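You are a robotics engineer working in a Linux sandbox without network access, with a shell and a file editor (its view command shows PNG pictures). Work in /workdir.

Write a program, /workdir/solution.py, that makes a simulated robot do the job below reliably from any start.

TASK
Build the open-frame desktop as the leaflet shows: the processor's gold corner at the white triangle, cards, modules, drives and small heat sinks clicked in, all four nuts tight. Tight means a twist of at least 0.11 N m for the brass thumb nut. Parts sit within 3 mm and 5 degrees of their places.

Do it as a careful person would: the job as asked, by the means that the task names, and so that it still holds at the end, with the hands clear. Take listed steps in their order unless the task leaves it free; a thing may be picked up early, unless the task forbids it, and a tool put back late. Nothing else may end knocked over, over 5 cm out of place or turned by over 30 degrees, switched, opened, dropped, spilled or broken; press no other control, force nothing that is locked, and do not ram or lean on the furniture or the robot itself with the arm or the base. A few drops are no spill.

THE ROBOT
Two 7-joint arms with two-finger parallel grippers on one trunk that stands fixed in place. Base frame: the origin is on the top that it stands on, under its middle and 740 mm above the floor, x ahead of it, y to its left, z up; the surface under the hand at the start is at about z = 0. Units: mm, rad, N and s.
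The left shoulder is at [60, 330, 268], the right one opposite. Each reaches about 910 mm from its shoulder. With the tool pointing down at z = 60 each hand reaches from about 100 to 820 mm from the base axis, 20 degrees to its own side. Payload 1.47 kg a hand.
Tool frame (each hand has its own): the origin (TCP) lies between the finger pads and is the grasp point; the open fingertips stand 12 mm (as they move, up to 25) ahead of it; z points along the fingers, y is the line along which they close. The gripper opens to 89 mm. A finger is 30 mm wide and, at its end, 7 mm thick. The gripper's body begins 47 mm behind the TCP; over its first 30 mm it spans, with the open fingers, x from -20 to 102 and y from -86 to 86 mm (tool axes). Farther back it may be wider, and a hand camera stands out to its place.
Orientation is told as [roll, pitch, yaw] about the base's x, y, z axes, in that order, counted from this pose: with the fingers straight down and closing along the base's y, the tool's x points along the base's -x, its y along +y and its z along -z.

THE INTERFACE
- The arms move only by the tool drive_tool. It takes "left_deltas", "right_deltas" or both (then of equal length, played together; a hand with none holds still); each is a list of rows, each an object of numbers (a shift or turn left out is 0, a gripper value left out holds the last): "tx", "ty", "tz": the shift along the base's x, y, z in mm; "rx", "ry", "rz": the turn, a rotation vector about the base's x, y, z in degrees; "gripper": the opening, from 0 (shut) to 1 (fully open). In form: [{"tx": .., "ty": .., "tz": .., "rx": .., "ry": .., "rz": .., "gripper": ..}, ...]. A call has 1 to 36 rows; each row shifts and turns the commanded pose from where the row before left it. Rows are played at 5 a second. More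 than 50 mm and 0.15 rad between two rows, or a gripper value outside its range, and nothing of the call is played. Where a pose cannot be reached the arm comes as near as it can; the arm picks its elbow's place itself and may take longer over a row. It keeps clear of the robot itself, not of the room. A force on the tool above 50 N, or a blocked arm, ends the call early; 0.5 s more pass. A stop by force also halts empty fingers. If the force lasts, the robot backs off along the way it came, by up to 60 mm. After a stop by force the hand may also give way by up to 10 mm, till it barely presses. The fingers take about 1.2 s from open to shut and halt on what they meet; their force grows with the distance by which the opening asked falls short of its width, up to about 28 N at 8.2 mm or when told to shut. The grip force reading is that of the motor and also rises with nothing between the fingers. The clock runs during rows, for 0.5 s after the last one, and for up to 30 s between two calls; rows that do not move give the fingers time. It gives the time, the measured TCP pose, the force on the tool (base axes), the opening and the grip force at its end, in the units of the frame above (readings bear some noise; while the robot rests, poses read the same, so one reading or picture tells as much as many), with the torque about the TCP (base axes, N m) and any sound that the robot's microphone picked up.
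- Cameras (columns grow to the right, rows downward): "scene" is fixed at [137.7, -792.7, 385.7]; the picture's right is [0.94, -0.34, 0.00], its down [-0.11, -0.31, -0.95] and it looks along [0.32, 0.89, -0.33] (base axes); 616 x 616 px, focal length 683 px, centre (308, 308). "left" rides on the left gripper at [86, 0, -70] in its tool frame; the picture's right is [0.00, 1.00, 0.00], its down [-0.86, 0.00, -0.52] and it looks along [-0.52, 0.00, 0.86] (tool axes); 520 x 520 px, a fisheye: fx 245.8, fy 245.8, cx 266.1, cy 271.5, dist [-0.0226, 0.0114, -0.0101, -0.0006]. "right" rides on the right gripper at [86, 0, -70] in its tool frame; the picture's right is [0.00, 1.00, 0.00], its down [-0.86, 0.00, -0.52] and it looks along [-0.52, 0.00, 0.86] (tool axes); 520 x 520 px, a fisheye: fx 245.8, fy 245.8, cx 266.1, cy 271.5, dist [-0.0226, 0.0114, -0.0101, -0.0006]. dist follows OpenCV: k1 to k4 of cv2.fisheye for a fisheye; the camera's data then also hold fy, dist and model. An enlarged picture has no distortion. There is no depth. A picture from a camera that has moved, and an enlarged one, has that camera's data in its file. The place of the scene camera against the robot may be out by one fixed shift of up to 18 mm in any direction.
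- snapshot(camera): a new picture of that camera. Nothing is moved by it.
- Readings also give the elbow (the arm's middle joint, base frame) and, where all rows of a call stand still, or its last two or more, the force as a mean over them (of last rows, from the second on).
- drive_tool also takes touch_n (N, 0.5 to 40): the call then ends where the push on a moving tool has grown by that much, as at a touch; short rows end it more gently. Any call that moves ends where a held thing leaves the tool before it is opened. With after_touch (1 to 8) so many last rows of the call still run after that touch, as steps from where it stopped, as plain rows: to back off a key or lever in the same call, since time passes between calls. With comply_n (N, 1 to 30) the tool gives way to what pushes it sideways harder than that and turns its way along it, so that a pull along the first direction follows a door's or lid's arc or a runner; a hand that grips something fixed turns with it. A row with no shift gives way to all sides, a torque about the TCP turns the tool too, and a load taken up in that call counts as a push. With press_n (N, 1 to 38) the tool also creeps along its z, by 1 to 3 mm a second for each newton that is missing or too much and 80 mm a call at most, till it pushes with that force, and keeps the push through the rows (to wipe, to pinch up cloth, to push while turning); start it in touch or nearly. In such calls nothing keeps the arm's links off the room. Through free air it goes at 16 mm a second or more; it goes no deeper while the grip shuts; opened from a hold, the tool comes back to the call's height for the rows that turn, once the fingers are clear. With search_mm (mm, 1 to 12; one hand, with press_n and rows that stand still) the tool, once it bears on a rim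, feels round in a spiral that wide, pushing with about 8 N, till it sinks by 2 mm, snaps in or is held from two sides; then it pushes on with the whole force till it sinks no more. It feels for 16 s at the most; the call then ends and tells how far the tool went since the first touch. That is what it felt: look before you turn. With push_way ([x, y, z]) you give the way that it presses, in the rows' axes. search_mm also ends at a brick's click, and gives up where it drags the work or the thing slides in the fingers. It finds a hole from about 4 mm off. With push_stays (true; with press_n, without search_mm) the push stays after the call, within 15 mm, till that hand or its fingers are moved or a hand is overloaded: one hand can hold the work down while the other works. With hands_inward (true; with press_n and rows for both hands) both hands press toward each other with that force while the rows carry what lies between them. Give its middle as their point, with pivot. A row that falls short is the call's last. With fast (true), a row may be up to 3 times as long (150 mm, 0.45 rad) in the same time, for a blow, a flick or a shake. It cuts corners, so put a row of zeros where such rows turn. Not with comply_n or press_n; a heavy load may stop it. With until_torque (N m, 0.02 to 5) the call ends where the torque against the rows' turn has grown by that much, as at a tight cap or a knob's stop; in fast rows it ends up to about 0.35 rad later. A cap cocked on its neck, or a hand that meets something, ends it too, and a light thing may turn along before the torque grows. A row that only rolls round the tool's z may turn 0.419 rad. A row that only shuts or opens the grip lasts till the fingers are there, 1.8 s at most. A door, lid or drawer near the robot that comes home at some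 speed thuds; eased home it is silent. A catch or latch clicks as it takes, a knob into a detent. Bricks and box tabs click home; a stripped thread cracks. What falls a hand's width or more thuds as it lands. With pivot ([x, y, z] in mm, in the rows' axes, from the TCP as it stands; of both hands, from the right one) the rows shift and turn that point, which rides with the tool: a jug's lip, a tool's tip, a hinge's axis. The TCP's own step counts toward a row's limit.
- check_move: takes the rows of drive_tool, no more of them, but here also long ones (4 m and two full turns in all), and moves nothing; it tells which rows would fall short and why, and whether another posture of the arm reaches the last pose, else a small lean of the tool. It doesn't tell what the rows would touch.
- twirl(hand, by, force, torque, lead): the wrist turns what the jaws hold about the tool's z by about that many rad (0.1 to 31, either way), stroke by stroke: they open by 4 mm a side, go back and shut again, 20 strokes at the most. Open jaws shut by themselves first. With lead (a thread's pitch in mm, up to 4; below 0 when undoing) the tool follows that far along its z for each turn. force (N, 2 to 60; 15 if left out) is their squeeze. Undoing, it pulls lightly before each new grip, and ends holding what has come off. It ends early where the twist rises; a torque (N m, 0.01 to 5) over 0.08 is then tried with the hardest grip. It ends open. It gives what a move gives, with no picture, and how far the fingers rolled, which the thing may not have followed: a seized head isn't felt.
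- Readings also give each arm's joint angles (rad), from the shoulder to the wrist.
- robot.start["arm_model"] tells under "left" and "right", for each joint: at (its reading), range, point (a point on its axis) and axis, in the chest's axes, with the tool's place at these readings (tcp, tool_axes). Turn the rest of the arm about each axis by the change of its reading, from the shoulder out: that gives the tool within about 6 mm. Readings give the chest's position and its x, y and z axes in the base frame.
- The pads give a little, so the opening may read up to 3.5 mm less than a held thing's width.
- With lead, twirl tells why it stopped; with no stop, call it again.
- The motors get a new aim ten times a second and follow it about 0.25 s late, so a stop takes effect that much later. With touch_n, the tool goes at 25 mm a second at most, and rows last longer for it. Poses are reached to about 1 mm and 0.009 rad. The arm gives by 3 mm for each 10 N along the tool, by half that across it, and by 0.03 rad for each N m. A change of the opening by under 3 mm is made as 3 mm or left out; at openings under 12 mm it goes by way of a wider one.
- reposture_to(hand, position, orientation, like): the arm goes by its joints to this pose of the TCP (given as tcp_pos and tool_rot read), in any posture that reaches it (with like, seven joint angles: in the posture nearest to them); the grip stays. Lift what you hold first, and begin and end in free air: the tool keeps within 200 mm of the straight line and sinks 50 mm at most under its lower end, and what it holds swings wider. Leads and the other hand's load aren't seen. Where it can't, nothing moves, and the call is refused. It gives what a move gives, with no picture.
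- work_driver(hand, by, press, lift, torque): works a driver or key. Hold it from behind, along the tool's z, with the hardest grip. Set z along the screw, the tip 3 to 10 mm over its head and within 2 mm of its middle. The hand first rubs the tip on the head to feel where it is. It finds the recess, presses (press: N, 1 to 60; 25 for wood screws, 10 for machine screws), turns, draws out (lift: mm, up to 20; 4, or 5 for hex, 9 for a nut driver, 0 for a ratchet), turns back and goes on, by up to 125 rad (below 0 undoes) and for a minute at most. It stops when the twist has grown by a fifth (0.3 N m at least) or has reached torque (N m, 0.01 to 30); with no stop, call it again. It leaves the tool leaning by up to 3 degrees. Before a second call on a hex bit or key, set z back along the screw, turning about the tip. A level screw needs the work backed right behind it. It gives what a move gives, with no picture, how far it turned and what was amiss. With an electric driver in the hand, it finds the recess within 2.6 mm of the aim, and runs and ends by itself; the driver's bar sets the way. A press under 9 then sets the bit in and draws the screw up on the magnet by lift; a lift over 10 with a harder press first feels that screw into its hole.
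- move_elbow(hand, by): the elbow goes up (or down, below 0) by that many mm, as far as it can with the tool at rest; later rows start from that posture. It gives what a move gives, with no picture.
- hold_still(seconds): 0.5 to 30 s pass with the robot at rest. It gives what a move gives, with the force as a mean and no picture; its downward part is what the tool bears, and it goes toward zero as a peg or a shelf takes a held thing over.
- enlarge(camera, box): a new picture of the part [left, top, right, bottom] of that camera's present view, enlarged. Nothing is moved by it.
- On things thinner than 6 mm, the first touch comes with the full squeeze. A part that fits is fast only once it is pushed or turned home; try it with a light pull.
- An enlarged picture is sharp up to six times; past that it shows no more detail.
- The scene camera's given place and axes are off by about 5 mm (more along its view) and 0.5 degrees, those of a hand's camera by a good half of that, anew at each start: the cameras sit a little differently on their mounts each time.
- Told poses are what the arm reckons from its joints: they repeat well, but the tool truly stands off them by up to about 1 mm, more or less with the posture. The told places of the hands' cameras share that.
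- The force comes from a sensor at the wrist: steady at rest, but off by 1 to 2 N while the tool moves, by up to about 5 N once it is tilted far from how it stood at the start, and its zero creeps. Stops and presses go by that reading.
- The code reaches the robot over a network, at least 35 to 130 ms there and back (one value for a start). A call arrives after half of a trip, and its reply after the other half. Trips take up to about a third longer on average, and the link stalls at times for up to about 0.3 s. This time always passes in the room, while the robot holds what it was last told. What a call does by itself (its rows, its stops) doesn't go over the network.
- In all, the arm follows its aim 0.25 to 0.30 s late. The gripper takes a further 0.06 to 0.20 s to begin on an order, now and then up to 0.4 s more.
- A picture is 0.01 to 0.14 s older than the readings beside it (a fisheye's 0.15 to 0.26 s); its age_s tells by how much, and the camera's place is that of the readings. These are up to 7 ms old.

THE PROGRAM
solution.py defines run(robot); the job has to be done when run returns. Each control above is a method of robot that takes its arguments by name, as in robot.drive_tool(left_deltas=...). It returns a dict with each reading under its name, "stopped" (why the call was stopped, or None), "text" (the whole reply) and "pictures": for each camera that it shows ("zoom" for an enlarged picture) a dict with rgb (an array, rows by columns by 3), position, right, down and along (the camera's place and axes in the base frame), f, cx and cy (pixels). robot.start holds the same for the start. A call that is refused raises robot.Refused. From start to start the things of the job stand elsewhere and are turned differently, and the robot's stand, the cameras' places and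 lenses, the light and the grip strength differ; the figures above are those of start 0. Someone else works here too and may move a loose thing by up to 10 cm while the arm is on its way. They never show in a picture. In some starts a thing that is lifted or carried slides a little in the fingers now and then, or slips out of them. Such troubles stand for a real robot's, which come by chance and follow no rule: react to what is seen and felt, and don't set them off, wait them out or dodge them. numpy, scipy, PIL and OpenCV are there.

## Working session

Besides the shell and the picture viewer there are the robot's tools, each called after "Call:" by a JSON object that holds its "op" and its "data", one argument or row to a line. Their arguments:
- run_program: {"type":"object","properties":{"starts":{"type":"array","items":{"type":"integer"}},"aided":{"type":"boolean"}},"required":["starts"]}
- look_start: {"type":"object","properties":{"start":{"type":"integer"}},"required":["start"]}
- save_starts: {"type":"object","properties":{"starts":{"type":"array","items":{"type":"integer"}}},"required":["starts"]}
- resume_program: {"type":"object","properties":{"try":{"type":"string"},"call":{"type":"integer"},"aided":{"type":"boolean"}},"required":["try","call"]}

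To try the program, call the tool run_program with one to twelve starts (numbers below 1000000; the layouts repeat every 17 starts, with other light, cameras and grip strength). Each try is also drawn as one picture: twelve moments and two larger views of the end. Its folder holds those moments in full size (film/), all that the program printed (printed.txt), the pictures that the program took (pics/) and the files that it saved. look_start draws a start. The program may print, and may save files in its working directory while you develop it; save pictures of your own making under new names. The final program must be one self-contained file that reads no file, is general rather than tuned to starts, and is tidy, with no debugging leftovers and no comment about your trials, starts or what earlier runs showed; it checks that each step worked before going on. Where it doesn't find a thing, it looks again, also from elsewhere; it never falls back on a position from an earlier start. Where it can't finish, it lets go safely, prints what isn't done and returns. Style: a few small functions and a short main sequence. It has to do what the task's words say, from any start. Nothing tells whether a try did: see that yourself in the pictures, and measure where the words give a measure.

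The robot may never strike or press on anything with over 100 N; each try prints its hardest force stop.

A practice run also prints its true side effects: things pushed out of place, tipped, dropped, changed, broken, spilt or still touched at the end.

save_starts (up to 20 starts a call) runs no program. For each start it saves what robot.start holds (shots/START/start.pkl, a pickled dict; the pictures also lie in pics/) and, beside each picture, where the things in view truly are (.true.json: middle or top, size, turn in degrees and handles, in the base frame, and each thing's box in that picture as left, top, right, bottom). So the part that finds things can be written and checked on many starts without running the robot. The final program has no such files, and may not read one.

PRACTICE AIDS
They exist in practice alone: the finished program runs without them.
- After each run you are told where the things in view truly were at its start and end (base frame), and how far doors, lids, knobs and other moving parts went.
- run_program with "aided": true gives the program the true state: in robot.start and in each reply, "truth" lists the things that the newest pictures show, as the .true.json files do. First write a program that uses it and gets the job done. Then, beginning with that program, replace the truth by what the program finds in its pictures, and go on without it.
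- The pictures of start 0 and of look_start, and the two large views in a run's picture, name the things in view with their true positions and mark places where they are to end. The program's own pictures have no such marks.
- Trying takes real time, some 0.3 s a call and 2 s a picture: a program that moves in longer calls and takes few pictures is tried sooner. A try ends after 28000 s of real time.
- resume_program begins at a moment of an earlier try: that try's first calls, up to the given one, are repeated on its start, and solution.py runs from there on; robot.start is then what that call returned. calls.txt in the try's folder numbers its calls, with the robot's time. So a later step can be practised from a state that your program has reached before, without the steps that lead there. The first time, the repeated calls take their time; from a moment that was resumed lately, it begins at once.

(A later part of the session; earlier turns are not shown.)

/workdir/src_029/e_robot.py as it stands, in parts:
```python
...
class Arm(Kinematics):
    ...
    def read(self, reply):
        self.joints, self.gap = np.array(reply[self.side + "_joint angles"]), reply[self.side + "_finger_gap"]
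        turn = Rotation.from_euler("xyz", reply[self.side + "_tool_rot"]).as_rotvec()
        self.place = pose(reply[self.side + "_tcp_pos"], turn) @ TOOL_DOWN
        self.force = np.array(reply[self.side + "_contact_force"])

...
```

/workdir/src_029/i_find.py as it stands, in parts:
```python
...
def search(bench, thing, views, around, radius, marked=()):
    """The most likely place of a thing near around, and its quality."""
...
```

```bash
cd /workdir && python3 - <<'E'
import glob,re,collections
for f in sorted(glob.glob('/workdir/runs/02[0-9]_*/dev.txt')):
    for t in open(f).read().split('=====')[1:]:
        name=t.split('\n')[0].split(None,1)[1]
        if not any(k in name for k in('card','memory','flash','power')): continue
        L=t.split('\n')
        for i,l in enumerate(L):
            if 'search_mm' in l and 'TEXT' not in l:
                h0=[x for x in L[:i] if x.startswith('HEIGHT')][-1][7:]
                nxt=[x for x in L[i+1:] if x.startswith(('HEIGHT','PRESSED','press_home','SAY','RESULT'))][:5]
                print(f[19:27],name[:7],re.search(r'search_mm: [\d.]+',l)[0][10:],'STOP' if 'sank' in l else 'other' if 'stopped' in l else '-','snap' if 'snap' in l else '',re.search(r'touch.: (\[.*?\])',l)[1] if 'touch' in l else '','|',h0,'|',' ; '.join(x.replace('HEIGHT ','').replace('press_home ','')[:24] for x in nxt[1:]))
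E
```

```text
tart52/d power m  2.5 -  [-0.3, -1.0, -2.4] | feel [-0.3, -0.5, 4.1] | feel [-0.7, -0.2, 1.4] ; set_ [-1.1, -0.2, -2.2] ; RESULT True
tart52/d flash m  2.5 STOP snap [1.4, 0.1, -4.1] | feel [-0.3, 0.2, 4.1] | set_ [-0.2, 2.5, -0.2] ; RESULT True
tart53/d power m  2.5 -  [0.3, -0.3, -2.3] | feel [-0.6, 0.5, 7.7] | feel [-1.2, 0.3, 3.0] ; feel [-1.6, 0.4, 2.2] ; set_ [-1.8, 0.2, 0.7] ; RESULT True
tart53/d flash m  2.5 -  [1.7, 2.1, -4.1] | feel [0.1, 0.4, 4.0] | set_ [-1.0, 2.3, -1.2] ; RESULT True
tart53/d network  2.5 -  [-0.3, 0.0, 0.1] | feel [0.9, 0.1, 2.4] | feel [1.1, 0.0, 2.3] ; feel [1.0, 0.6, 1.8] ; feel [0.9, 0.6, 2.0] ; feel [1.0, 0.7, 1.7]
tart54/d power m  2.5 -  [0.3, -0.4, -2.0] | feel [-0.4, 0.1, 5.1] | feel [-0.5, 0.1, 2.3] ; feel [-0.6, 0.2, 2.0] ; feel [-0.6, 0.2, 2.0] ; feel [-0.6, 0.2, 1.5]
tart54/d graphic  2.5 STOP  [-1.0, 0.4, -5.1] | feel [0.3, 0.4, 4.8] | feel [-0.1, -0.5, -0.7] ; set_ [0.4, 0.2, -0.7] ; PRESSED True (22.6s) ; RESULT True
tart55/d power m  2.5 -  [0.4, 0.1, -2.1] | feel [-0.6, -0.2, 5.3] | feel [-0.8, 0.0, 2.5] ; feel [-1.1, 0.0, 2.3] ; feel [-1.0, 0.0, 2.2] ; feel [-1.2, -0.4, 1.8]
tart55/d flash m  2.5 STOP snap [1.7, 0.8, -4.4] | feel [0.5, 0.5, 4.7] | set_ [0.3, 3.3, 0.3] ; RESULT True
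tart55/d graphic  2.5 -  [-1.5, -0.8, -4.6] | feel [0.6, 0.5, 3.6] | feel [1.2, -0.7, -1.3] ; set_ [1.5, -0.6, -1.4] ; PRESSED True (26.5s) ; RESULT True
tart56/d memory   2.5 STOP  [0.4, 1.2, 0.1] | feel [0.2, -0.5, 3.0] | feel [-0.9, 0.8, -0.7] ; set_ [-0.8, 0.3, -1.8] ; RESULT True
tart56/d power m  2.5 STOP  [0.1, 1.2, -0.6] | feel [-0.2, 0.3, 5.4] | feel [-0.3, 0.3, 3.0] ; feel [-0.1, 0.4, 1.3] ; feel [-0.2, 0.4, 1.1] ; set_ [-0.1, 0.4, -1.4]
tart56/d flash m  2.5 STOP snap [1.3, -0.5, -4.3] | feel [0.4, 0.1, 4.3] | set_ [0.1, 2.7, 0.0] ; RESULT True
tart56/d graphic  2.5 STOP  [-0.3, -1.0, 0.2] | feel [0.3, -0.4, 3.5] | feel [0.3, -0.2, 0.0] ; set_ [-0.3, 0.0, -1.6] ; RESULT True
tart57/d power m  2.5 -  [-0.1, 0.2, -1.9] | feel [0.3, -0.3, 4.1] | feel [-0.3, -0.3, 1.4] ; set_ [-0.4, 0.1, -2.1] ; RESULT True
tart58/d power m  2.5 -  [0.1, -0.2, -2.4] | feel [0.3, 0.0, 5.3] | feel [0.4, 0.2, 1.8] ; set_ [-0.1, 0.0, 0.2] ; PRESSED True (15.3s) ; RESULT True
tart58/d flash m  2.5 STOP snap [-0.3, 0.5, -1.2] | feel [0.4, 0.8, 1.6] | set_ [-0.1, 1.0, -1.5] ; RESULT True
tart59/d power m  2.5 STOP  [-1.9, -0.9, -2.0] | feel [0.3, 0.0, 5.8] | feel [2.1, -0.1, 2.3] ; feel [2.3, -0.1, 1.8] ; feel [2.3, -0.1, 1.8] ; set_ [2.8, 0.1, -1.0]
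tart60/d power m  2.5 STOP  [-0.4, -0.2, 0.1] | feel [0.1, 0.0, 5.0] | feel [-0.1, -0.1, 4.3] ; feel [0.0, -0.2, 3.0] ; feel [0.3, -0.1, 2.3] ; feel [0.3, 0.1, 1.6]
tart61/d memory   2.5 -  [-0.1, 1.0, -0.5] | feel [0.1, -1.0, 2.9] | feel [0.4, 0.3, 0.9] ; set_ [0.5, 0.4, 0.8] ; PRESSED True (16.7s) ; RESULT True
tart61/d power m  2.5 STOP  [-0.5, -1.2, -3.4] | feel [-0.4, 0.3, 4.7] | feel [0.3, 0.2, 0.8] ; set_ [0.5, 0.3, -0.6] ; RESULT True
tart61/d flash m  2.5 STOP snap [-0.7, 1.0, -3.8] | feel [-0.2, 0.5, 3.8] | set_ [-0.8, 2.2, -0.5] ; RESULT True
tart62/d memory   2.5 STOP  [0.4, -1.5, -2.8] | feel [-0.5, 0.1, 2.5] | feel [0.3, -0.2, -0.4] ; set_ [0.1, 0.1, -1.5] ; RESULT True
tart62/d power m  2.5 -  [0.0, 0.5, -2.4] | feel [-0.3, -0.2, 3.7] | feel [-0.5, -0.1, 0.0] ; set_ [-0.5, -0.2, -1.4] ; RESULT True
tart62/d flash m  2.5 -  [0.4, -0.7, -0.7] | feel [0.9, 0.5, 2.9] | feel [0.2, 1.5, -0.1] ; set_ [-0.1, 1.9, -1.6] ; RESULT True
tart62/d graphic  2.5 STOP  [-0.2, -0.9, 0.2] | feel [-0.2, -0.1, 3.7] | feel [0.3, -0.1, -0.7] ; set_ [0.3, -0.4, -0.5] ; PRESSED True (22.3s) ; RESULT True
tart62/d network  2.5 -  [0.6, -1.2, -0.1] | feel [0.3, 0.7, 3.0] | feel [-0.1, 0.8, -1.0] ; set_ [-0.4, 0.9, -0.8] ; PRESSED True (28.2s) ; RESULT True
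tart63/d power m  2.5 -  [0.6, 0.3, -3.8] | feel [0.4, 0.0, 4.2] | feel [1.2, 0.2, -1.5] ; set_ [1.2, 0.2, -1.5] ; RESULT True
tart64/d memory   2.5 STOP  [-0.6, -0.5, 0.0] | feel [-0.2, -0.7, 2.9] | feel [-0.5, -1.1, 0.9] ; feel [-0.5, -1.1, 0.9] ; set_ [-0.7, -1.6, 1.0] ; PRESSED True (19.9s)
tart64/d memory   2.5 STOP  [0.7, 0.3, 0.1] | feel [-0.1, -0.2, 3.3] | feel [0.2, -1.5, 0.1] ; feel [0.2, -1.5, 0.1] ; set_ [0.1, -1.5, 0.1] ; PRESSED True (15.5s)
tart64/d power m  2.5 STOP  [0.3, 0.9, -2.1] | feel [0.0, -0.7, 5.4] | feel [0.0, -0.8, 3.3] ; feel [0.0, -1.1, 1.9] ; feel [-0.1, -1.0, 0.7] ; set_ [-0.1, -1.0, 0.7]
tart64/d flash m  2.5 -  [0.7, -1.7, -3.2] | feel [0.4, -0.6, 2.8] | feel [-0.7, -2.2, -1.3] ; set_ [-0.7, -2.2, -1.3] ; RESULT True
tart65/d power m  2.5 STOP  [0.1, -0.4, -1.7] | feel [-0.7, 0.2, 6.4] | feel [-1.1, 0.7, 2.9] ; feel [-1.3, 0.6, 2.6] ; feel [-1.2, 0.5, 2.6] ; feel [-1.2, 0.5, 2.1]
tart65/d power m  4 -  [0.1, 1.6, -1.5] | feel [-1.2, 0.5, 2.1] | feel [-3.1, 0.8, 0.7] ; feel [-3.1, 0.8, 0.7] ; set_ [-3.0, 0.9, -2.8] ; RESULT True
tart65/d network  2.5 STOP  [-3.5, 1.0, -5.2] | feel [-0.6, 0.9, 4.0] | feel [-2.6, -2.4, -1.0] ; feel [-2.6, -2.4, -1.0] ; feel [-2.6, -2.4, -1.0] ; SAY network card: the ne
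tart66/d power m  2.5 -  [0.1, 0.4, -3.1] | feel [0.4, -0.2, 3.9] | feel [0.3, 0.0, -0.7] ; feel [0.3, 0.0, -0.7] ; set_ [0.1, -0.2, -2.0] ; RESULT True
tart66/d network  2.5 STOP  [-0.3, -1.4, 0.4] | feel [0.7, 0.6, 3.5] | feel [1.1, 0.7, -0.1] ; feel [1.1, 0.7, -0.1] ; set_ [0.5, 0.9, -2.1] ; RESULT True
tart67/d power m  2.5 -  [0.4, -0.2, -1.6] | feel [-0.7, 0.0, 6.2] | feel [-0.9, 0.4, 3.3] ; feel [-1.2, 0.4, 2.9] ; feel [-1.3, 0.4, 2.8] ; feel [-1.5, 0.0, 2.2]
tart67/d power m  4 -  [0.2, -0.1, -0.6] | feel [-1.5, -0.1, 2.2] | feel [-1.3, 0.1, 1.6] ; feel [-1.3, 0.1, 1.6] ; set_ [-2.1, 0.0, -2.0] ; RESULT True
tart67/d flash m  2.5 STOP snap [-0.1, -0.1, -1.8] | feel [-0.2, 0.6, 2.5] | feel [0.7, 1.8, -1.0] ; set_ [0.7, 1.8, -1.0] ; RESULT True
tart68/d memory   2.5 STOP  [-1.0, 0.3, 0.1] | feel [-0.4, 0.5, 2.4] | feel [-1.0, 0.4, -0.2] ; feel [-1.0, 0.4, -0.2] ; set_ [-0.8, 0.6, -0.3] ; PRESSED True (18.0s)
tart68/d power m  2.5 STOP  [-0.2, 2.3, -3.3] | feel [0.1, 0.7, 6.6] | feel [0.0, 0.5, 1.2] ; feel [0.0, 0.5, 1.2] ; set_ [0.3, 0.9, -0.3] ; RESULT True
tart68/d flash m  2.5 STOP  [2.2, 2.1, -3.0] | feel [0.2, -0.1, 3.1] | feel [-0.7, 1.9, 0.0] ; feel [-0.7, 1.9, 0.0] ; set_ [-0.4, 1.8, -1.3] ; RESULT True
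tart70/d memory   2.5 -  [1.3, -0.6, -1.5] | feel [0.3, -0.5, 2.8] | feel [0.3, 1.6, 0.7] ; feel [0.3, 1.6, 0.7] ; set_ [-0.2, 2.0, 0.6] ; PRESSED False (32.0s)
tart70/d power m  2.5 -  [0.0, -0.1, -2.1] | feel [-0.5, -0.3, 5.7] | feel [-0.8, -0.1, 2.2] ; feel [-1.0, 0.0, 1.9] ; feel [-1.0, 0.0, 1.9] ; feel [-1.0, 0.0, 1.9]
tart70/d flash m  2.5 STOP snap [0.4, 0.8, -3.2] | feel [0.3, 1.1, 3.0] | feel [-0.5, 2.3, -0.3] ; set_ [-0.5, 2.3, -0.3] ; RESULT True
tart71/d power m  2.5 -  [-0.3, -0.8, -1.6] | feel [0.5, -0.3, 7.3] | feel [0.2, 0.0, 3.5] ; feel [0.2, -0.3, 2.8] ; feel [0.2, -0.3, 2.8] ; feel [0.2, -0.3, 2.4]
tart71/d power m  4 -  [-0.3, 3.1, -1.1] | feel [0.2, -0.3, 2.4] | feel [-1.2, -0.1, 1.4] ; feel [-1.2, -0.1, 1.4] ; set_ [-1.3, 0.0, 1.0] ; PRESSED True (18.7s)
tart71/d flash m  2.5 STOP snap [0.9, -0.7, -4.2] | feel [0.0, 0.3, 4.0] | feel [0.7, 2.3, -0.2] ; set_ [0.7, 2.3, -0.2] ; RESULT True
tart72/d power m  2.5 -  [-0.4, -0.3, -2.1] | feel [-0.8, -0.5, 6.3] | feel [-1.0, -0.5, 2.2] ; feel [-1.1, -0.4, 1.8] ; feel [-1.0, -0.4, 1.8] ; feel [-1.0, -0.4, 1.8]
tart72/d flash m  2.5 STOP snap [-0.5, -0.4, -0.7] | feel [0.3, 1.3, 2.8] | feel [0.0, 1.9, -0.6] ; set_ [0.0, 1.9, -0.6] ; RESULT True
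tart72/d network  2.5 -  [0.0, -1.0, -0.2] | feel [0.6, 0.9, 3.9] | feel [0.7, 0.6, 0.3] ; feel [0.7, 0.6, 0.3] ; set_ [0.5, 0.8, 0.2] ; PRESSED True (36.2s)
tart75/d power m  2.5 STOP  [-0.6, 0.2, -0.4] | feel [-0.2, -0.7, 4.7] | feel [-0.3, -0.6, 4.0] ; feel [-0.7, -0.5, 3.4] ; feel [-0.6, -0.6, 3.0] ; feel [-0.9, -0.4, 2.5]
tart75/d power m  4 -  [0.1, 0.5, -1.1] | feel [-0.9, -0.4, 2.5] | feel [-1.5, -0.6, 1.4] ; feel [-1.5, -0.6, 1.4] ; set_ [-1.5, -0.5, -2.2] ; RESULT True
tart76/d power m  2.5 STOP  [-0.5, 0.4, -2.2] | feel [0.3, -0.2, 4.7] | feel [-0.4, -0.3, 2.3] ; feel [-0.8, -0.1, 1.1] ; feel [-0.7, -0.3, -0.8] ; set_ [-0.7, -0.3, -0.8]
tart76/d flash m  2.5 STOP snap [0.0, -0.1, -2.2] | feel [-0.1, 0.9, 3.3] | feel [0.4, 2.0, -0.1] ; set_ [0.4, 2.0, -0.1] ; RESULT True
tart77/d power m  2.5 STOP  [-0.8, 0.3, -0.1] | feel [-1.1, -0.5, 4.5] | feel [-0.9, -0.4, 3.5] ; feel [-0.8, -0.2, 1.9] ; feel [-0.8, -0.2, 1.9] ; feel [-0.8, -0.2, 1.9]
tart78/d memory   2.5 STOP  [-2.1, -0.5, -3.2] | feel [0.4, -0.2, 3.4] | feel [-0.2, -0.8, -0.1] ; feel [-0.2, -0.8, -0.1] ; set_ [-0.2, -1.0, -0.1] ; PRESSED True (24.0s)
tart78/d power m  2.5 -  [0.6, 0.0, -2.9] | feel [0.0, -0.2, 4.1] | feel [0.6, 0.0, 0.7] ; feel [0.6, 0.0, 0.7] ; set_ [0.8, -0.2, -2.0] ; RESULT True
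tart78/d network  2.5 -  [0.3, -1.1, -0.1] | feel [0.2, -0.2, 6.9] | feel [1.2, 0.2, 0.9] ; feel [1.2, 0.2, 0.9] ; set_ [1.8, -1.0, 0.6] ; PRESSED True (41.6s)
tart79/d power m  2.5 -  [0.2, -0.2, -2.4] | feel [-0.3, 0.2, 3.5] | feel [-0.6, -0.1, 0.6] ; feel [-0.6, -0.1, 0.6] ; set_ [-0.5, -0.1, -1.0] ; RESULT True
tart79/d graphic  2.5 STOP  [0.1, -1.3, 0.1] | feel [0.4, 0.1, 3.7] | feel [0.1, 0.1, -0.2] ; feel [0.1, 0.1, -0.2] ; set_ [0.2, 0.0, -0.3] ; PRESSED True (30.8s)
tart80/d power m  2.5 STOP  [0.2, 0.4, -1.3] | feel [0.0, -0.1, 3.9] | feel [0.3, -0.5, 1.4] ; feel [0.3, -0.5, 1.4] ; set_ [0.9, -0.2, -0.3] ; PRESSED False (35.5s)
tart80/d power m  2.5 STOP  [-1.2, -1.3, -1.4] | feel [-0.9, -0.5, 3.9] | feel [-0.7, -0.8, 1.3] ; feel [-0.7, -0.8, 1.3] ; set_ [-0.6, -0.7, -0.1] ; PRESSED True (24.3s)
tart81/d memory   2.5 STOP  [0.0, 1.3, 0.1] | feel [-0.6, 0.0, 2.7] | feel [-0.2, -1.6, 0.3] ; feel [-0.2, -1.6, 0.3] ; set_ [-0.2, -1.7, -0.8] ; RESULT True
tart81/d memory   2.5 STOP  [1.1, 0.4, -3.9] | feel [-0.3, 0.4, 4.2] | feel [0.4, -2.1, -0.2] ; feel [0.4, -2.1, -0.2] ; set_ [0.4, -2.4, -1.4] ; RESULT True
tart81/d power m  2.5 STOP  [-0.5, 1.8, -2.8] | feel [0.0, 0.9, 4.0] | feel [-0.2, 0.6, 0.5] ; feel [-0.2, 0.6, 0.5] ; set_ [-0.1, 0.6, -1.0] ; RESULT True
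tart81/d flash m  2.5 STOP snap [2.2, -0.3, -4.2] | feel [-0.2, -0.2, 5.0] | feel [0.4, -3.6, 0.7] ; set_ [0.4, -3.6, 0.7] ; RESULT True
tart81/d network  2.5 -  [-0.1, -1.6, 0.0] | feel [-0.8, -0.4, 9.1] | feel [-0.8, -1.2, 4.2] ; feel [-0.3, -1.7, 3.8] ; feel [-0.5, -1.6, 4.1] ; feel [-0.3, -2.0, 3.7]
tart81/d network  4 -  [0.8, -0.9, -0.3] | feel [-0.5, -1.9, 3.9] | feel [-0.5, -2.2, 4.0] ; feel [-0.1, -2.2, 3.8] ; feel [-0.4, -2.2, 4.0] ; feel [-0.4, -2.2, 4.0]
tart81/d network  2.5 -  [1.1, -1.3, -0.3] | feel [-0.3, -1.4, 7.8] | feel [-0.3, -1.3, 8.0] ; feel [0.0, -1.5, 7.5] ; feel [-0.2, -1.6, 8.0] ; feel [0.0, -1.7, 7.6]
tart81/d network  4 -  [-0.9, -0.2, 0.1] | feel [-0.3, -1.4, 8.0] | feel [0.0, -1.2, 7.9] ; feel [0.5, -1.2, 7.6] ; feel [0.1, -1.1, 7.9] ; feel [0.1, -1.1, 7.9]
tart81/d graphic  2.5 -  [0.1, 0.9, -4.6] | feel [-0.8, 0.3, 5.2] | feel [-0.4, 0.8, 0.3] ; feel [-0.4, 0.8, 0.3] ; set_ [-0.3, 0.7, 0.3] ; PRESSED True (34.3s)
tart82/d memory   2.5 -  [0.9, 0.3, -3.0] | feel [-0.5, 0.8, 3.1] | feel [0.0, 0.9, 0.1] ; feel [0.0, 0.9, 0.1] ; set_ [-0.3, 0.8, -1.2] ; RESULT True
tart82/d power m  2.5 STOP  [-1.4, 0.0, -2.0] | feel [-0.2, -0.4, 5.8] | feel [-0.3, -0.5, 2.4] ; feel [-0.3, -0.4, 1.9] ; feel [-0.3, -0.4, 1.9] ; feel [-0.3, -0.4, 1.9]
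tart82/d graphic  2.5 STOP  [1.4, 1.5, -3.7] | feel [0.5, 0.4, 3.9] | feel [0.0, 0.3, -0.5] ; feel [0.0, 0.3, -0.5] ; set_ [0.2, 0.2, -0.5] ; PRESSED True (29.6s)
tart82/d network  2.5 STOP  [-1.0, 1.4, -9.5] | feel [-0.9, 0.6, 4.3] | feel [-3.0, 1.6, -5.2] ; feel [-3.0, 1.6, -5.2] ; set_ [-5.2, 1.8, -5.1] ; PRESSED False (12.3s)
tart83/d power m  2.5 -  [-0.6, 1.5, -4.0] | feel [-1.1, 0.1, 7.7] | feel [-1.5, 0.1, 1.2] ; feel [-1.5, 0.1, 1.2] ; set_ [-1.5, 0.0, -0.4] ; RESULT True
tart83/d flash m  2.5 STOP snap [2.5, 0.2, -4.4] | feel [0.0, 0.3, 4.7] | feel [-0.1, 3.5, 0.1] ; set_ [-0.1, 3.5, 0.1] ; RESULT True
tart84/d power m  2.5 -  [0.5, 0.5, -2.3] | feel [-0.5, 0.1, 4.8] | feel [-0.8, 0.0, 2.0] ; feel [-0.8, 0.0, 2.0] ; set_ [-0.6, 0.0, -0.3] ; RESULT True
tart84/d flash m  2.5 STOP snap [-0.2, 0.2, -2.6] | feel [0.7, 1.5, 2.3] | feel [0.5, 1.6, -0.6] ; set_ [0.5, 1.6, -0.6] ; RESULT True
tart85/d power m  2.5 STOP  [-1.0, 0.3, -1.3] | feel [0.1, -0.1, 4.7] | feel [0.0, -0.1, 3.3] ; feel [0.1, 0.1, 2.9] ; feel [0.1, 0.0, 2.9] ; feel [-0.2, -0.2, 2.2]
tart85/d power m  4 STOP  [-0.9, 0.0, 0.0] | feel [-0.2, -0.2, 2.2] | feel [-0.1, -0.2, 2.2] ; feel [0.0, 0.0, 2.0] ; feel [0.0, 0.0, 2.0] ; feel [0.0, 0.0, 2.0]
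tart85/d network  2.5 STOP  [-0.1, 0.2, -4.4] | feel [0.7, 0.3, 4.2] | feel [0.9, -0.1, -0.1] ; feel [0.9, -0.1, -0.1] ; set_ [0.8, 0.3, -0.2] ; PRESSED True (36.7s)
tart86/d power m  2.5 -  [0.2, -0.2, -2.3] | feel [-0.2, 0.1, 5.7] | feel [-0.5, 0.1, 3.1] ; feel [-1.1, 0.2, 2.4] ; feel [-1.3, 0.2, -0.3] ; set_ [-1.3, 0.2, -0.3]
tart86/d flash m  2.5 STOP snap [-0.1, 0.2, -0.8] | feel [0.2, 0.3, 3.7] | feel [0.1, 2.1, -0.3] ; set_ [0.1, 2.1, -0.3] ; RESULT True
tart90/d memory   2.5 STOP  [0.0, 0.7, -0.1] | feel [0.2, 0.6, 3.0] | feel [0.7, 1.4, 0.2] ; feel [0.7, 1.4, 0.2] ; set_ [0.3, 2.0, 0.1] ; PRESSED True (24.8s)
tart90/d power m  2.5 STOP  [-0.6, -0.1, -0.4] | feel [0.0, -0.4, 5.9] | feel [0.0, -0.2, 4.1] ; feel [0.0, -0.4, 3.5] ; feel [0.0, 0.0, 2.7] ; feel [0.0, 0.0, 2.3]
tart90/d power m  4 -  [-0.7, 1.2, 1.2] | feel [0.0, 0.0, 2.3] | feel [-0.4, -0.8, 3.5] ; feel [-0.4, -0.7, 2.6] ; feel [-0.5, -0.7, 2.6] ; feel [-0.5, -0.7, 2.6]
tart90/d power m  2.5 STOP  [-0.7, -0.1, -0.3] | feel [-0.2, -0.2, 6.9] | feel [-0.1, -0.2, 4.9] ; feel [-0.1, -0.1, 4.3] ; feel [0.0, -0.2, 3.7] ; feel [0.1, -0.2, 3.2]
tart90/d power m  4 STOP  [-0.1, 0.9, 0.1] | feel [0.1, -0.3, 3.2] | feel [0.0, -0.3, 2.9] ; feel [0.1, -0.3, 2.6] ; feel [0.1, -0.3, 2.6] ; feel [0.1, -0.3, 2.6]
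tart90/d power m  2.5 -  [-2.0, 0.9, -0.7] | feel [0.1, -1.4, 4.5] | feel [0.2, -1.5, 3.1] ; feel [0.1, -1.2, 1.4] ; feel [0.0, -1.3, 1.4] ; feel [0.0, -1.3, 1.4]
tart90/d network  2.5 STOP  [-0.2, -0.7, -5.6] | feel [0.0, 0.9, 5.3] | feel [0.1, -0.1, 0.3] ; feel [0.1, -0.1, 0.3] ; set_ [0.4, 0.2, -0.2] ; PRESSED True (33.0s)
tart90/d graphic  2.5 STOP  [1.2, -1.6, -4.2] | feel [0.1, 0.8, 4.0] | feel [0.5, -0.2, -0.3] ; feel [0.5, -0.2, -0.3] ; set_ [0.0, 0.0, -0.2] ; PRESSED True (28.9s)
tart91/d power m  2.5 -  [-0.1, -0.1, -2.1] | feel [-1.3, -0.3, 7.0] | feel [-1.4, -0.3, 3.8] ; feel [-1.7, -0.2, 3.3] ; feel [-1.7, -0.3, 3.4] ; feel [-1.4, -0.2, 2.6]
tart91/d power m  4 -  [-0.8, 2.2, -1.4] | feel [-1.5, -0.3, 2.7] | feel [-1.4, -0.5, 1.8] ; feel [-1.4, -0.5, 1.8] ; set_ [-1.7, -0.3, -1.8] ; RESULT True
tart91/d flash m  2.5 STOP snap [1.3, -0.4, -4.1] | feel [-1.0, 0.4, 3.6] | feel [0.2, 2.1, -0.6] ; set_ [0.2, 2.1, -0.6] ; RESULT True
tart91/d network  2.5 STOP  [0.8, -0.7, -5.2] | feel [0.4, 0.1, 6.4] | feel [1.2, 1.0, 1.2] ; feel [1.2, 1.0, 1.2] ; set_ [0.8, 1.4, 1.2] ; PRESSED True (38.3s)
tart91/d graphic  2.5 STOP  [-1.7, -1.8, -4.7] | feel [0.1, 0.3, 5.2] | feel [0.0, -0.1, 0.8] ; feel [0.0, -0.1, 0.8] ; set_ [0.1, -0.1, 0.9] ; PRESSED True (39.8s)
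```

```bash
cd /workdir && for d in runs/029_*; do echo $d $(grep STATE $d/dev.txt | tail -1) $(stat -c %y $d/start.pkl | cut -c12-19) $(stat -c %y $d/dev.txt | cut -c12-19); done; for d in runs/02[4578]_*; do echo $d $(grep STATE $d/dev.txt | tail -1); done; python3 lg.py 029_start85 2>/dev/null | cut -c1-200 | grep -n -i "search\|SAY\|=====" | sed -n 1,140p
```

```text
runs/029_start77 STATE 18 call 1386 real 4494 cpu 460 23:05:02 00:21:11
runs/029_start78 STATE 18 call 1281 real 4238 cpu 368 23:05:12 00:17:24
runs/029_start79 STATE 18 call 1680 real 5316 cpu 681 23:05:02 00:35:02
runs/029_start80 STATE 18 call 1510 real 4694 cpu 457 23:05:13 00:25:00
runs/029_start81 STATE 18 call 1434 real 5080 cpu 484 23:05:14 00:31:30
runs/029_start82 STATE 18 call 1725 real 5784 cpu 693 23:05:22 00:43:10
runs/029_start83 STATE 18 call 1322 real 4913 cpu 412 23:05:24 00:29:36
runs/029_start84 STATE 18 call 1127 real 3943 cpu 353 23:05:23 00:12:25
runs/029_start85 STATE 18 call 4207 real 10227 cpu 1845 23:05:13 01:57:37
runs/029_start86 STATE 18 call 1224 real 4172 cpu 383 23:05:22 00:16:16
runs/029_start90 STATE 18 call 1279 real 4261 cpu 376 23:05:02 00:17:26
runs/029_start91 STATE 18 call 1157 real 4122 cpu 362 23:05:02 00:15:16
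runs/024_start10
runs/024_start7
runs/024_start8
runs/024_start9
runs/025_start10
runs/025_start7
runs/025_start9
runs/027_start2
runs/028_start2
22:18 purple @4207 S22q.54 L[11.6] T.70:0.8 h.44:2.2 h.47:0.3 f.44:2.0 h.48:0.5 f.42:0.2 z23.7 z-0.5 z-1.2 f.37:1.3 <snap> PT {SAY The desktop is built.}grep: runs/024_start10/dev.txt: No such file or directory
grep: runs/024_start7/dev.txt: No such file or directory
grep: runs/024_start8/dev.txt: No such file or directory
grep: runs/024_start9/dev.txt: No such file or directory
grep: runs/025_start10/dev.txt: No such file or directory
grep: runs/025_start7/dev.txt: No such file or directory
grep: runs/025_start9/dev.txt: No such file or directory
```

```bash
cd /workdir && for r in 85 79 82; do echo "--- $r"; grep -n "=====\|^search\|^SAY\|^follow\|RESULT" runs/029_start$r/dev.txt | awk '/=====/{h=$0; n=0; next} /SAY/{bad[h]=1} {L[h]=L[h] "\n" $0; if(!(h in seen)){seen[h]=1; o[++k]=h}} END{for(i=1;i<=k;i++) if(o[i] in bad) print o[i] L[o[i]]}' | grep -v "^[0-9]*:follow.*\[-\?[0-2]\.[0-9], -\?[0-2]\.[0-9]," | sed -e 's/ err *(.*//; s/^[0-9]*://; s/search //' | cut -c1-110 | head -$([ $r = 85 ] && echo 120 || echo 45); done
```

```text
--- 85
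===== 2 regulator heat sink
regulator heat sink r22 q0.71 at [347.2, -322.3, 8.3] up [0.0, 1.0, 0.0]
SAY regulator heat sink: the regulator heat sink is not home
regulator heat sink r600 q0.39 at [467.7, 111.4, 36.2] up [0.92, -0.12, -0.37]
regulator heat sink r22 q0.35 at [467.2, 121.1, 34.0] up [0.0, -0.17, 0.98]
RESULT True
===== 6 thumb nut
thumb nut r22 q0.86 at [352.4, -105.4, 5.7] up [0.0, 0.0, 1.0]
SAY thumb nut: the thumb nut slipped out of the fingers
thumb nut r600 q0.77 at [353.9, -80.7, 5.8] up [0.0, 0.0, -1.0]
thumb nut r22 q0.92 at [354.1, -80.1, 6.1] up [0.0, 0.01, -1.0]
SAY thumb nut: the fingers missed the thumb nut
thumb nut r600 q0.51 at [352.8, -80.4, 5.9] up [0.0, 0.0, -1.0]
thumb nut r22 q0.90 at [353.3, -79.8, 6.1] up [0.0, 0.0, -1.0]
SAY thumb nut: the thumb nut is no longer where it was
thumb nut r600 q0.34 at [353.0, -80.2, 5.8] up [0.0, 0.0, -1.0]
thumb nut r22 q0.87 at [353.3, -79.7, 6.1] up [0.0, 0.0, -1.0]
SAY thumb nut: the thumb nut slipped out of the fingers
thumb nut r600 q0.44 at [412.6, 156.5, 35.1] up [-0.89, 0.27, 0.37]
thumb nut r22 q0.50 at [413.0, 158.6, 31.2] up [-0.98, 0.19, -0.05]
SAY thumb nut: the fingers missed the thumb nut
thumb nut r600 q0.25 at [417.8, 156.0, 34.0] up [-0.98, 0.13, 0.17]
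thumb nut r22 q0.52 at [418.1, 157.7, 31.3] up [-0.98, -0.2, -0.03]
SAY thumb nut: the thumb nut is no longer where it was
thumb nut r600 q0.32 at [307.8, 131.0, 46.8] up [0.56, -0.83, 0.01]
thumb nut r22 q0.31 at [305.3, 116.4, 41.9] up [-0.91, 0.41, 0.04]
SAY thumb nut: the thumb nut is no longer where it was
thumb nut r600 q0.26 at [305.4, 115.5, 47.0] up [-0.83, 0.56, 0.0]
thumb nut r22 q0.28 at [296.1, 110.9, 46.5] up [-0.98, -0.19, 0.0]
SAY thumb nut: the fingers missed the thumb nut
thumb nut r600 q0.16 at [297.1, 112.4, 39.4] up [-0.98, 0.1, -0.15]
thumb nut r22 q0.26 at [300.2, 116.3, 47.0] up [-0.2, -0.98, 0.0]
SAY thumb nut: the fingers missed the thumb nut
RESULT False
===== 6 thumb nut
thumb nut r600 q0.24 at [479.1, 136.8, 30.8] up [-0.98, -0.19, -0.01]
thumb nut r22 q0.11 at [452.2, 143.6, 45.1] up [0.52, 0.36, 0.77]
thumb nut r600 q0.22 at [430.0, 62.0, 45.1] up [1.0, -0.09, -0.01]
thumb nut r22 q0.20 at [432.1, 60.8, 43.6] up [-0.95, 0.31, 0.04]
thumb nut r600 q0.34 at [422.6, -413.6, 1.0] up [0.04, 0.98, 0.22]
thumb nut r22 q0.33 at [425.6, -421.8, 4.5] up [-0.78, -0.63, 0.01]
SAY thumb nut: the fingers missed the thumb nut
thumb nut r600 q0.20 at [479.4, 123.9, 31.1] up [-0.56, -0.83, -0.01]
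thumb nut r22 q0.13 at [454.8, 147.9, 49.9] up [-0.51, -0.41, 0.75]
thumb nut r600 q0.18 at [410.9, 61.5, 38.5] up [-0.89, 0.46, -0.06]
thumb nut r22 q0.19 at [381.5, 93.9, 90.0] up [0.15, 0.05, 0.99]
thumb nut r600 q0.38 at [355.8, -459.1, 8.7] up [0.89, 0.32, 0.32]
thumb nut r22 q0.15 at [379.0, -462.1, 10.4] up [0.92, -0.38, 0.02]
SAY thumb nut: the fingers missed the thumb nut
thumb nut r600 q0.23 at [381.1, 94.3, 80.2] up [-0.01, -0.04, 1.0]
thumb nut r22 q0.22 at [381.3, 94.4, 89.3] up [0.0, 0.0, -1.0]
thumb nut r600 q0.23 at [381.1, 94.4, 79.9] up [0.0, -0.05, 1.0]
thumb nut r22 q0.25 at [380.9, 94.3, 89.6] up [0.0, 0.0, -1.0]
SAY thumb nut: the fingers missed the thumb nut
thumb nut r600 q0.13 at [470.8, 130.7, 39.0] up [0.76, -0.2, 0.62]
thumb nut r22 q0.12 at [466.9, 149.1, 53.7] up [-0.82, 0.09, 0.56]
thumb nut r600 q0.20 at [419.8, 61.4, 31.4] up [-0.56, 0.83, -0.01]
thumb nut r22 q0.10 at [405.6, 82.0, 77.2] up [0.26, -0.42, 0.87]
RESULT False
===== 6 thumb nut
thumb nut r600 q0.20 at [482.1, 130.4, 30.7] up [-0.56, 0.83, 0.01]
thumb nut r22 q0.15 at [478.4, 111.7, 48.3] up [0.77, -0.33, 0.54]
thumb nut r600 q0.19 at [480.9, 127.7, 28.4] up [-0.57, 0.81, 0.13]
thumb nut r22 q0.18 at [450.6, 155.2, 56.0] up [-0.35, 0.92, -0.2]
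thumb nut r600 q0.37 at [427.2, -453.5, 4.6] up [0.47, 0.82, 0.31]
thumb nut r22 q0.30 at [423.3, -462.2, 5.3] up [-0.44, -0.85, -0.3]
SAY thumb nut: the thumb nut is no longer where it was
SAY thumb nut: the thumb nut is no longer where it was
thumb nut r600 q0.37 at [163.2, -108.6, 8.4] up [-0.83, -0.56, 0.0]
thumb nut r22 q0.30 at [162.6, -103.4, 6.6] up [0.67, 0.7, -0.25]
SAY thumb nut: the fingers missed the thumb nut
thumb nut r600 q0.32 at [141.8, -257.8, 8.4] up [0.83, 0.56, -0.04]
thumb nut r22 q0.19 at [151.3, -262.4, 11.8] up [0.13, 0.98, 0.12]
thumb nut r600 q0.31 at [149.3, -261.5, 4.4] up [0.4, -0.92, 0.0]
thumb nut r22 q0.20 at [155.1, -264.7, 11.5] up [0.66, 0.72, 0.22]
thumb nut r600 q0.23 at [140.3, -255.2, 8.4] up [0.38, -0.89, -0.27]
thumb nut r22 q0.17 at [154.4, -265.7, 9.7] up [-0.61, 0.79, 0.04]
SAY thumb nut: the fingers missed the thumb nut
thumb nut r600 q0.27 at [305.9, -219.9, 11.0] up [0.73, 0.25, -0.63]
thumb nut r22 q0.30 at [314.1, -221.7, 19.3] up [0.8, -0.26, -0.54]
SAY thumb nut: the thumb nut is no longer where it was
thumb nut r600 q0.23 at [258.1, -232.7, 4.6] up [0.76, -0.63, 0.18]
thumb nut r22 q0.20 at [292.6, -219.2, -0.5] up [-0.28, -0.9, -0.33]
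RESULT False
===== 12 flash module
flash module r22 q0.06 at [496.6, -232.9, 29.5] up [-0.17, -0.11, 0.98]
flash module r22 q0.15 at [479.8, -181.7, 31.2] up [-0.05, -0.2, 0.98]
flash module r600 q0.56 at [422.6, -94.7, 6.9] up [-0.94, -0.15, 0.3]
flash module r22 q0.62 at [422.5, -94.4, 8.0] up [-0.97, -0.05, 0.23]
SAY flash module: the flash module is not home
flash module r600 q0.62 at [291.2, 215.5, 25.8] up [-1.0, 0.01, 0.0]
flash module r22 q0.63 at [291.3, 215.2, 25.4] up [-1.0, 0.0, 0.01]
SAY flash module: the flash module is not home
flash module r600 q0.30 at [292.4, 192.9, 44.7] up [-0.01, 0.0, 1.0]
flash module r22 q0.42 at [292.3, 192.9, 43.2] up [0.01, 0.0, 1.0]
SAY flash module: the flash module is not home
flash module r600 q0.61 at [290.2, 215.4, 25.9] up [-1.0, 0.01, 0.0]
flash module r22 q0.47 at [290.8, 214.5, 25.8] up [-1.0, -0.01, 0.01]
SAY flash module: the flash module is not home
flash module r600 q0.36 at [295.3, 192.5, 47.2] up [0.0, 0.0, 1.0]
flash module r22 q0.39 at [295.9, 192.5, 42.6] up [0.0, -0.01, 1.0]
RESULT False
===== 13 coin cell
coin cell r22 q0.00 at [526.0, -178.8, 20.8] up [0.17, 0.01, 0.99]
coin cell r22 q0.01 at [518.3, -186.2, 17.5] up [-0.15, 0.02, 0.99]
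coin cell r600 q0.60 at [323.4, -97.2, 10.1] up [-0.06, -0.02, 1.0]
coin cell r22 q0.29 at [358.7, -79.6, 12.9] up [0.61, -0.13, 0.79]
SAY coin cell: the fingers missed the coin cell
coin cell r22 q0.52 at [370.5, -83.7, 8.5] up [-0.03, 0.0, 1.0]
SAY coin cell: the fingers missed the coin cell
coin cell r22 q0.48 at [368.7, -65.0, 17.0] up [-0.09, 0.03, 1.0]
SAY coin cell: the fingers missed the coin cell
coin cell r22 q0.48 at [358.3, -70.8, 15.7] up [-0.01, -0.03, 1.0]
SAY coin cell: the coin cell is no longer where it was
coin cell r22 q0.34 at [375.0, -86.1, 11.3] up [-0.16, -0.36, 0.92]
SAY coin cell: the fingers missed the coin cell
coin cell r22 q0.40 at [370.4, -64.6, 15.7] up [0.09, -0.13, 0.99]
SAY coin cell: the fingers missed the coin cell
coin cell r22 q0.37 at [384.6, -60.9, 17.9] up [-0.31, 0.06, 0.95]
SAY coin cell: the coin cell is no longer where it was
--- 79
===== 5 thumb nut
thumb nut r22 q0.91 at [292.9, -18.5, 6.0] up [0.0, 0.0, 1.0]
SAY thumb nut: the fingers missed the thumb nut
thumb nut r22 q0.01 at [292.4, 10.3, 5.6] up [0.0, 0.0, 1.0]
thumb nut r22 q0.01 at [281.6, 8.3, 5.5] up [0.0, 0.0, 1.0]
thumb nut r600 q0.81 at [240.9, -32.4, 5.5] up [0.0, 0.0, 1.0]
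thumb nut r22 q0.90 at [241.3, -32.5, 5.7] up [0.0, 0.0, 1.0]
RESULT True
===== 14 network card
network card r22 q0.57 at [353.5, 575.6, 14.1] up [1.0, -0.08, 0.01]
SAY network card: the network card keeps changing hands
SAY network card: the network card is not home
network card r600 q0.64 at [310.9, 570.5, 78.4] up [0.17, 0.98, 0.03]
network card r22 q0.14 at [305.0, 575.0, 90.0] up [0.14, 0.98, 0.15]
network card r600 q0.63 at [283.6, 572.9, 83.8] up [0.19, 0.98, -0.02]
network card r22 q0.12 at [302.9, 568.4, 33.6] up [0.49, 0.87, 0.03]
network card r600 q0.58 at [273.1, 58.2, 31.6] up [0.2, 0.97, -0.1]
network card r22 q0.13 at [271.0, 59.9, 43.5] up [0.1, 0.99, -0.13]
SAY network card: the network card was not found
network card r600 q0.61 at [300.6, 576.5, 46.9] up [0.19, 0.97, 0.13]
network card r22 q0.13 at [306.2, 582.6, 42.5] up [0.23, 0.97, 0.12]
network card r600 q0.53 at [298.7, 570.3, 81.2] up [-0.16, 0.98, 0.07]
network card r22 q0.09 at [295.8, 576.4, 79.2] up [-0.07, 1.0, 0.03]
network card r600 q0.76 at [277.3, 60.9, 58.3] up [0.21, 0.98, 0.01]
network card r22 q0.13 at [284.4, 59.2, 56.7] up [0.19, 0.98, 0.04]
SAY network card: the network card was not found
network card r600 q0.61 at [289.7, 570.2, 80.6] up [0.14, 0.99, -0.05]
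network card r22 q0.09 at [291.4, 570.3, 88.2] up [0.28, 0.96, 0.01]
network card r600 q0.52 at [287.7, 569.7, 81.1] up [0.13, 0.99, -0.1]
network card r22 q0.14 at [285.9, 579.2, 80.6] up [0.11, 0.99, -0.05]
RESULT False
===== 18 purple disk drive
purple disk drive r22 q0.45 at [412.4, -237.9, 61.4] up [0.0, 0.0, 1.0]
RESULT True
SAY The desktop is built.
--- 82
===== 0 processor
processor r22 q0.49 at [379.6, -194.0, 22.1] up [0.0, 0.0, 1.0]
SAY processor: the fingers missed the processor
processor r22 q0.36 at [380.0, -214.1, 16.8] up [-0.43, 0.0, 0.9]
SAY processor: the processor is no longer where it was
SAY processor: the processor is no longer where it was
processor r600 q0.68 at [440.1, 366.1, 2.6] up [0.01, 0.0, 1.0]
processor r22 q0.65 at [440.4, 365.2, 2.5] up [0.02, 0.01, 1.0]
SAY processor: the fingers missed the processor
processor r600 q0.44 at [448.5, 360.0, 2.6] up [0.01, 0.0, 1.0]
processor r22 q0.66 at [448.7, 359.1, 2.5] up [0.02, 0.01, 1.0]
SAY processor: the fingers missed the processor
processor r600 q0.70 at [424.8, 379.6, 2.6] up [0.01, 0.01, 1.0]
processor r22 q0.69 at [425.0, 379.0, 2.5] up [0.01, 0.01, 1.0]
RESULT True
===== 14 network card
network card r22 q0.57 at [368.8, 461.2, 12.8] up [1.0, -0.02, 0.06]
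SAY network card: the network card is not home
network card r600 q0.48 at [284.4, 469.5, 35.8] up [-0.14, 0.98, 0.16]
network card r22 q0.11 at [227.0, 468.9, 50.2] up [0.18, -0.04, -0.98]
network card r600 q0.51 at [327.5, 473.0, 50.3] up [0.21, 0.95, 0.24]
network card r22 q0.17 at [321.8, 479.4, 48.0] up [0.16, 0.98, 0.16]
network card r600 q0.54 at [268.3, 424.1, 66.2] up [0.04, 0.99, -0.15]
network card r22 q0.17 at [331.1, 423.5, 44.1] up [0.01, -0.18, 0.98]
SAY network card: the network card was not found
network card r600 q0.62 at [400.2, 249.6, 46.5] up [-0.65, 0.16, 0.75]
network card r22 q0.56 at [400.5, 249.3, 46.0] up [-0.65, 0.15, 0.74]
RESULT True
===== 18 purple disk drive
purple disk drive r22 q0.41 at [374.0, -325.2, 62.1] up [0.0, -0.01, 1.0]
RESULT True
SAY The desktop is built.
```

```bash
cd /workdir && awk '/===== 0 /,/===== 1 /' runs/029_start82/dev.txt | grep -v "^follow\|STATE\|truth\| hold_" | cut -c1-210 | awk '!/repos/ || n++<8' | head -60; grep -i "side effect\|dropped\|pushed" runs/029_start82/printed.txt | head
```

```text
===== 0 processor
  93 t181 repos l  {hand: left} -> [331.6, 330.4, 621.9] F [0.7, 0.1, -0.6] g 88.9 
  94 t183 repos r  {hand: right} -> [319.9, -169.6, 191.3] F [0.1, -0.3, -1.2] g 88.9 
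  97 t186 repos r  {hand: right} -> [399.7, -230.7, 197.7] F [-0.7, -0.1, -0.6] g 88.9 
search processor r22 q0.49 at [379.6, -194.0, 22.1] up [0.0, 0.0, 1.0] err  (2.1s)
choose processor right [(30.8, [0.0, 0.0, 26.0], [0.0, 0.0, -1.0], 1.4)] (0.5s)
  100 t190 drive r 1x{gripper: 0.44} {} -> [399.4, -230.5, 197.6] F [-0.8, -0.2, -0.3] g 39.1 
  101 t193 repos r  {hand: right} -> [379.6, -193.3, 110.5] F [-0.4, -0.4, -0.5] g 39.1 
  fit take #103 q0.57 d [0.05, 0.31, 0.0] [0.1, -0.1, -0.1] f1480 err 
  104 t195 drive r 2x{tx: -0.16, ty: 0.07, tz: -20.0, rx: 0.13, ry: -0.13, rz: -0.06} {} -> [379.4, -193.7, 91.0] F [-0.5, -0.5, -0.6] g 39.1 
  105 t198 drive r 11x{ty: -0.05, tz: -43.5} {touch_n: 5} -> [379.5, -193.7, 47.2] F [-0.1, -0.2, -0.2] g 39.1 
  106 t199 drive r 1x{gripper: 0.37} {} -> [379.5, -193.4, 47.3] F [-0.3, -0.5, -0.4] g 33.1 
  107 t200 drive r 3x{tz: -4.5} {touch_n: 4} -> [380.0, -193.2, 45.5] F [-0.2, -0.5, 0.4] g 33.1 {'stopped': ' the force on the tool changed by as much as was asked;'}
  108 t201 drive r 1x{tz: 0.5} {} -> [380.0, -193.2, 45.5] F [-0.3, -0.4, 0.2] g 33.1 
  109 t203 drive r 1x{gripper: 0.0} {} -> [379.5, -193.8, 46.4] F [-0.8, 0.4, 0.8] g 0.0 
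  110 t204 drive r 1x{gripper: 0.44} {} -> [379.8, -193.9, 45.9] F [-0.2, -0.1, -0.6] g 38.8 
  111 t205 drive r 4x{tx: -0.2, ty: -0.64, tz: 64.9} {} -> [379.7, -194.5, 111.0] F [-0.5, -0.1, -0.4] g 38.8 
take TROUBLE the fingers missed the processor
SAY processor: the fingers missed the processor
  112 t208 repos r  {hand: right} -> [323.5, -162.6, 192.6] F [0.1, -0.2, -1.1] g 38.8 
  115 t211 repos r  {hand: right} -> [446.5, -224.8, 187.9] F [-0.9, 0.1, -0.1] g 38.8 
search processor r22 q0.36 at [380.0, -214.1, 16.8] up [-0.43, 0.0, 0.9] err  (6.0s)
choose processor left [(37.2, [-18.0, 0.0, 16.0], [0.5, 0.0, -0.87], 1.6), (37.2, [0.0, 0.0, 6.0], [0.0, 0.0, 1.0], 5.9), (30.8, [0.0, 0.0, 26.0], [0.0, 0.0, -1.0], 10.9)] (23.8s)
  118 t233 repos r  {hand: right} -> [331.5, -329.3, 622.1] F [0.0, -0.8, -1.7] g 38.8 
  119 t234 drive l 1x{gripper: 0.51} {} -> [331.5, 330.4, 622.0] F [0.5, 0.0, -0.7] g 44.8 
  120 t237 repos l  {hand: left} -> [516.2, 69.9, 424.1] F [0.2, 0.2, -0.7] g 44.8 
  fit take #123 q0.50 d [1.38, -0.09, 0.02] [0.3, 0.0, 0.2] f1451 err 
  124 t242 drive l 2x{tx: 1.42, ty: -2.01, tz: -19.85, rx: 0.26, ry: 0.02, rz: 0.22} {} -> [381.4, -199.5, 82.9] F [-0.2, -0.2, -0.1] g 44.8 
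  125 t245 drive l 12x{tx: 0.16, ty: -3.46, tz: -44.87} {touch_n: 5} -> [381.4, -202.9, 37.7] F [-0.1, -0.1, -0.2] g 44.8 
  126 t246 drive l 1x{gripper: 0.0} {} -> [381.4, -203.0, 38.5] F [-0.2, -0.1, 0.2] g 37.6 
  127 t248 drive l 5x{tx: 0.08, ty: 0.62, tz: 23.02, rx: -0.12, ry: -0.03, rz: -0.16} {touch_n: np.float64(4.940227214061102)} -> [381.1, -202.6, 61.0] F [-0.2, -0.1, -0.5] g 37.6 
  128 t249 drive l 3x{tz: 38.0} {} -> [381.5, -203.0, 99.8] F [-0.2, 0.0, -0.5] g 37.6 
  fit check_hold #130 q0.44 d [-0.11, -0.42, 0.17] [-0.3, -0.1, -0.6] f858 err 
choose processor left [(38.6, [-19.0, 1.0, 17.0], [0.5, 0.0, -0.87], 0.0), (37.2, [0.0, 0.0, 6.0], [0.0, 0.0, 1.0], 4.4), (30.8, [0.0, 0.0, 26.0], [0.0, 0.0, -1.0], 9.3)] (19.9s)
  fit check_hold #136 q0.41 d [3.1, 0.06, 6.29] [98.2, -122.8, -70.4] f859 err 
  fit check_hold #138 q0.41 d [-0.05, 0.11, 0.09] [0.1, 0.0, 0.1] f917 err 
choose processor left [(38.6, [0.0, -23.0, -15.0], [0.0, 0.66, 0.76], 0.0), (30.8, [0.0, 0.0, 26.0], [0.0, 0.0, -1.0], 4.9)] (0.4s)
  fit check_hold #145 q0.34 d [-0.1, 0.25, 0.3] [0.0, -0.1, 0.2] f918 err 
  146 t286 drive r 1x{gripper: 0.44} {} -> [331.5, -329.4, 622.0] F [0.1, -0.6, -1.3] g 38.8 
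  fit take #149 q0.03 d [0.33, 1.35, 1.98] [0.2, 0.1, 1.2] f1480 err 
take TROUBLE the processor is no longer where it was
SAY processor: the processor is no longer where it was
  fit check_hold #151 q0.36 d [0.0, 0.05, 1.66] [-0.8, 0.8, 0.6] f900 err 
choose processor left [(38.6, [1.0, -23.0, -15.0], [0.0, 0.65, 0.76], 0.0), (30.8, [0.0, 0.0, 26.0], [0.0, 0.0, -1.0], 5.1)] (0.5s)
  fit check_hold #162 q0.37 d [-13.32, -1.46, 8.77] [-90.7, -122.2, 86.9] f918 err 
  fit check_hold #164 q0.48 d [-0.3, -0.01, 0.29] [-0.2, 0.0, 0.1] f1035 err 
choose processor left [(38.6, [40.0, -3.0, 13.0], [-0.74, 0.01, -0.68], 0.0), (37.2, [-13.0, 0.0, -14.0], [0.5, 0.0, 0.87], 4.2), (30.8, [0.0, 0.0, 26.0], [0.0, 0.0, -1.0], 9.1)] (23.6s)
  fit check_hold #167 q0.45 d [0.12, -0.19, -0.8] [0.0, -0.4, 0.1] f1039 err 
  168 t326 drive r 1x{gripper: 0.51} {} -> [331.5, -329.5, 621.9] F [0.4, -0.9, -1.4] g 44.8 
  fit take #172 q0.09 d [-2.68, 0.53, 3.17] [0.5, 0.0, -1.0] f1480 err 
take TROUBLE the processor is no longer where it was
SAY processor: the processor is no longer where it was
  177 t346 drive l 17x{tz: -40.0} {touch_n: 4} -> [435.5, 359.4, 34.6] F [0.0, 0.3, -0.2] g 37.6 
  178 t347 drive l 1x{gripper: 0.74} {} -> [435.4, 359.4, 34.5] F [0.0, 0.1, 0.2] g 65.7 
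  179 t348 drive l 4x{tx: 0.23, ty: -0.57, tz: 63.77, rz: -0.25} {} -> [435.5, 359.4, 97.9] F [0.0, 0.1, -0.1] g 65.7 
  181 t356 drive l 1x{gripper: 1.0} {} -> [197.2, 369.3, 303.0] F [-0.8, 0.0, 1.2] g 88.9 
  210 t391 drive r 1x{gripper: 1.0} {} -> [72.6, -144.3, 311.9] F [0.3, -1.1, -0.7] g 88.9 
search processor r600 q0.68 at [440.1, 366.1, 2.6] up [0.01, 0.0, 1.0] err  (76.3s)
search processor r22 q0.65 at [440.4, 365.2, 2.5] up [0.02, 0.01, 1.0] err  (69.6s)
choose processor left [(30.8, [0.0, 0.0, 26.0], [0.0, 0.0, -1.0], 3.0)] (0.1s)
```

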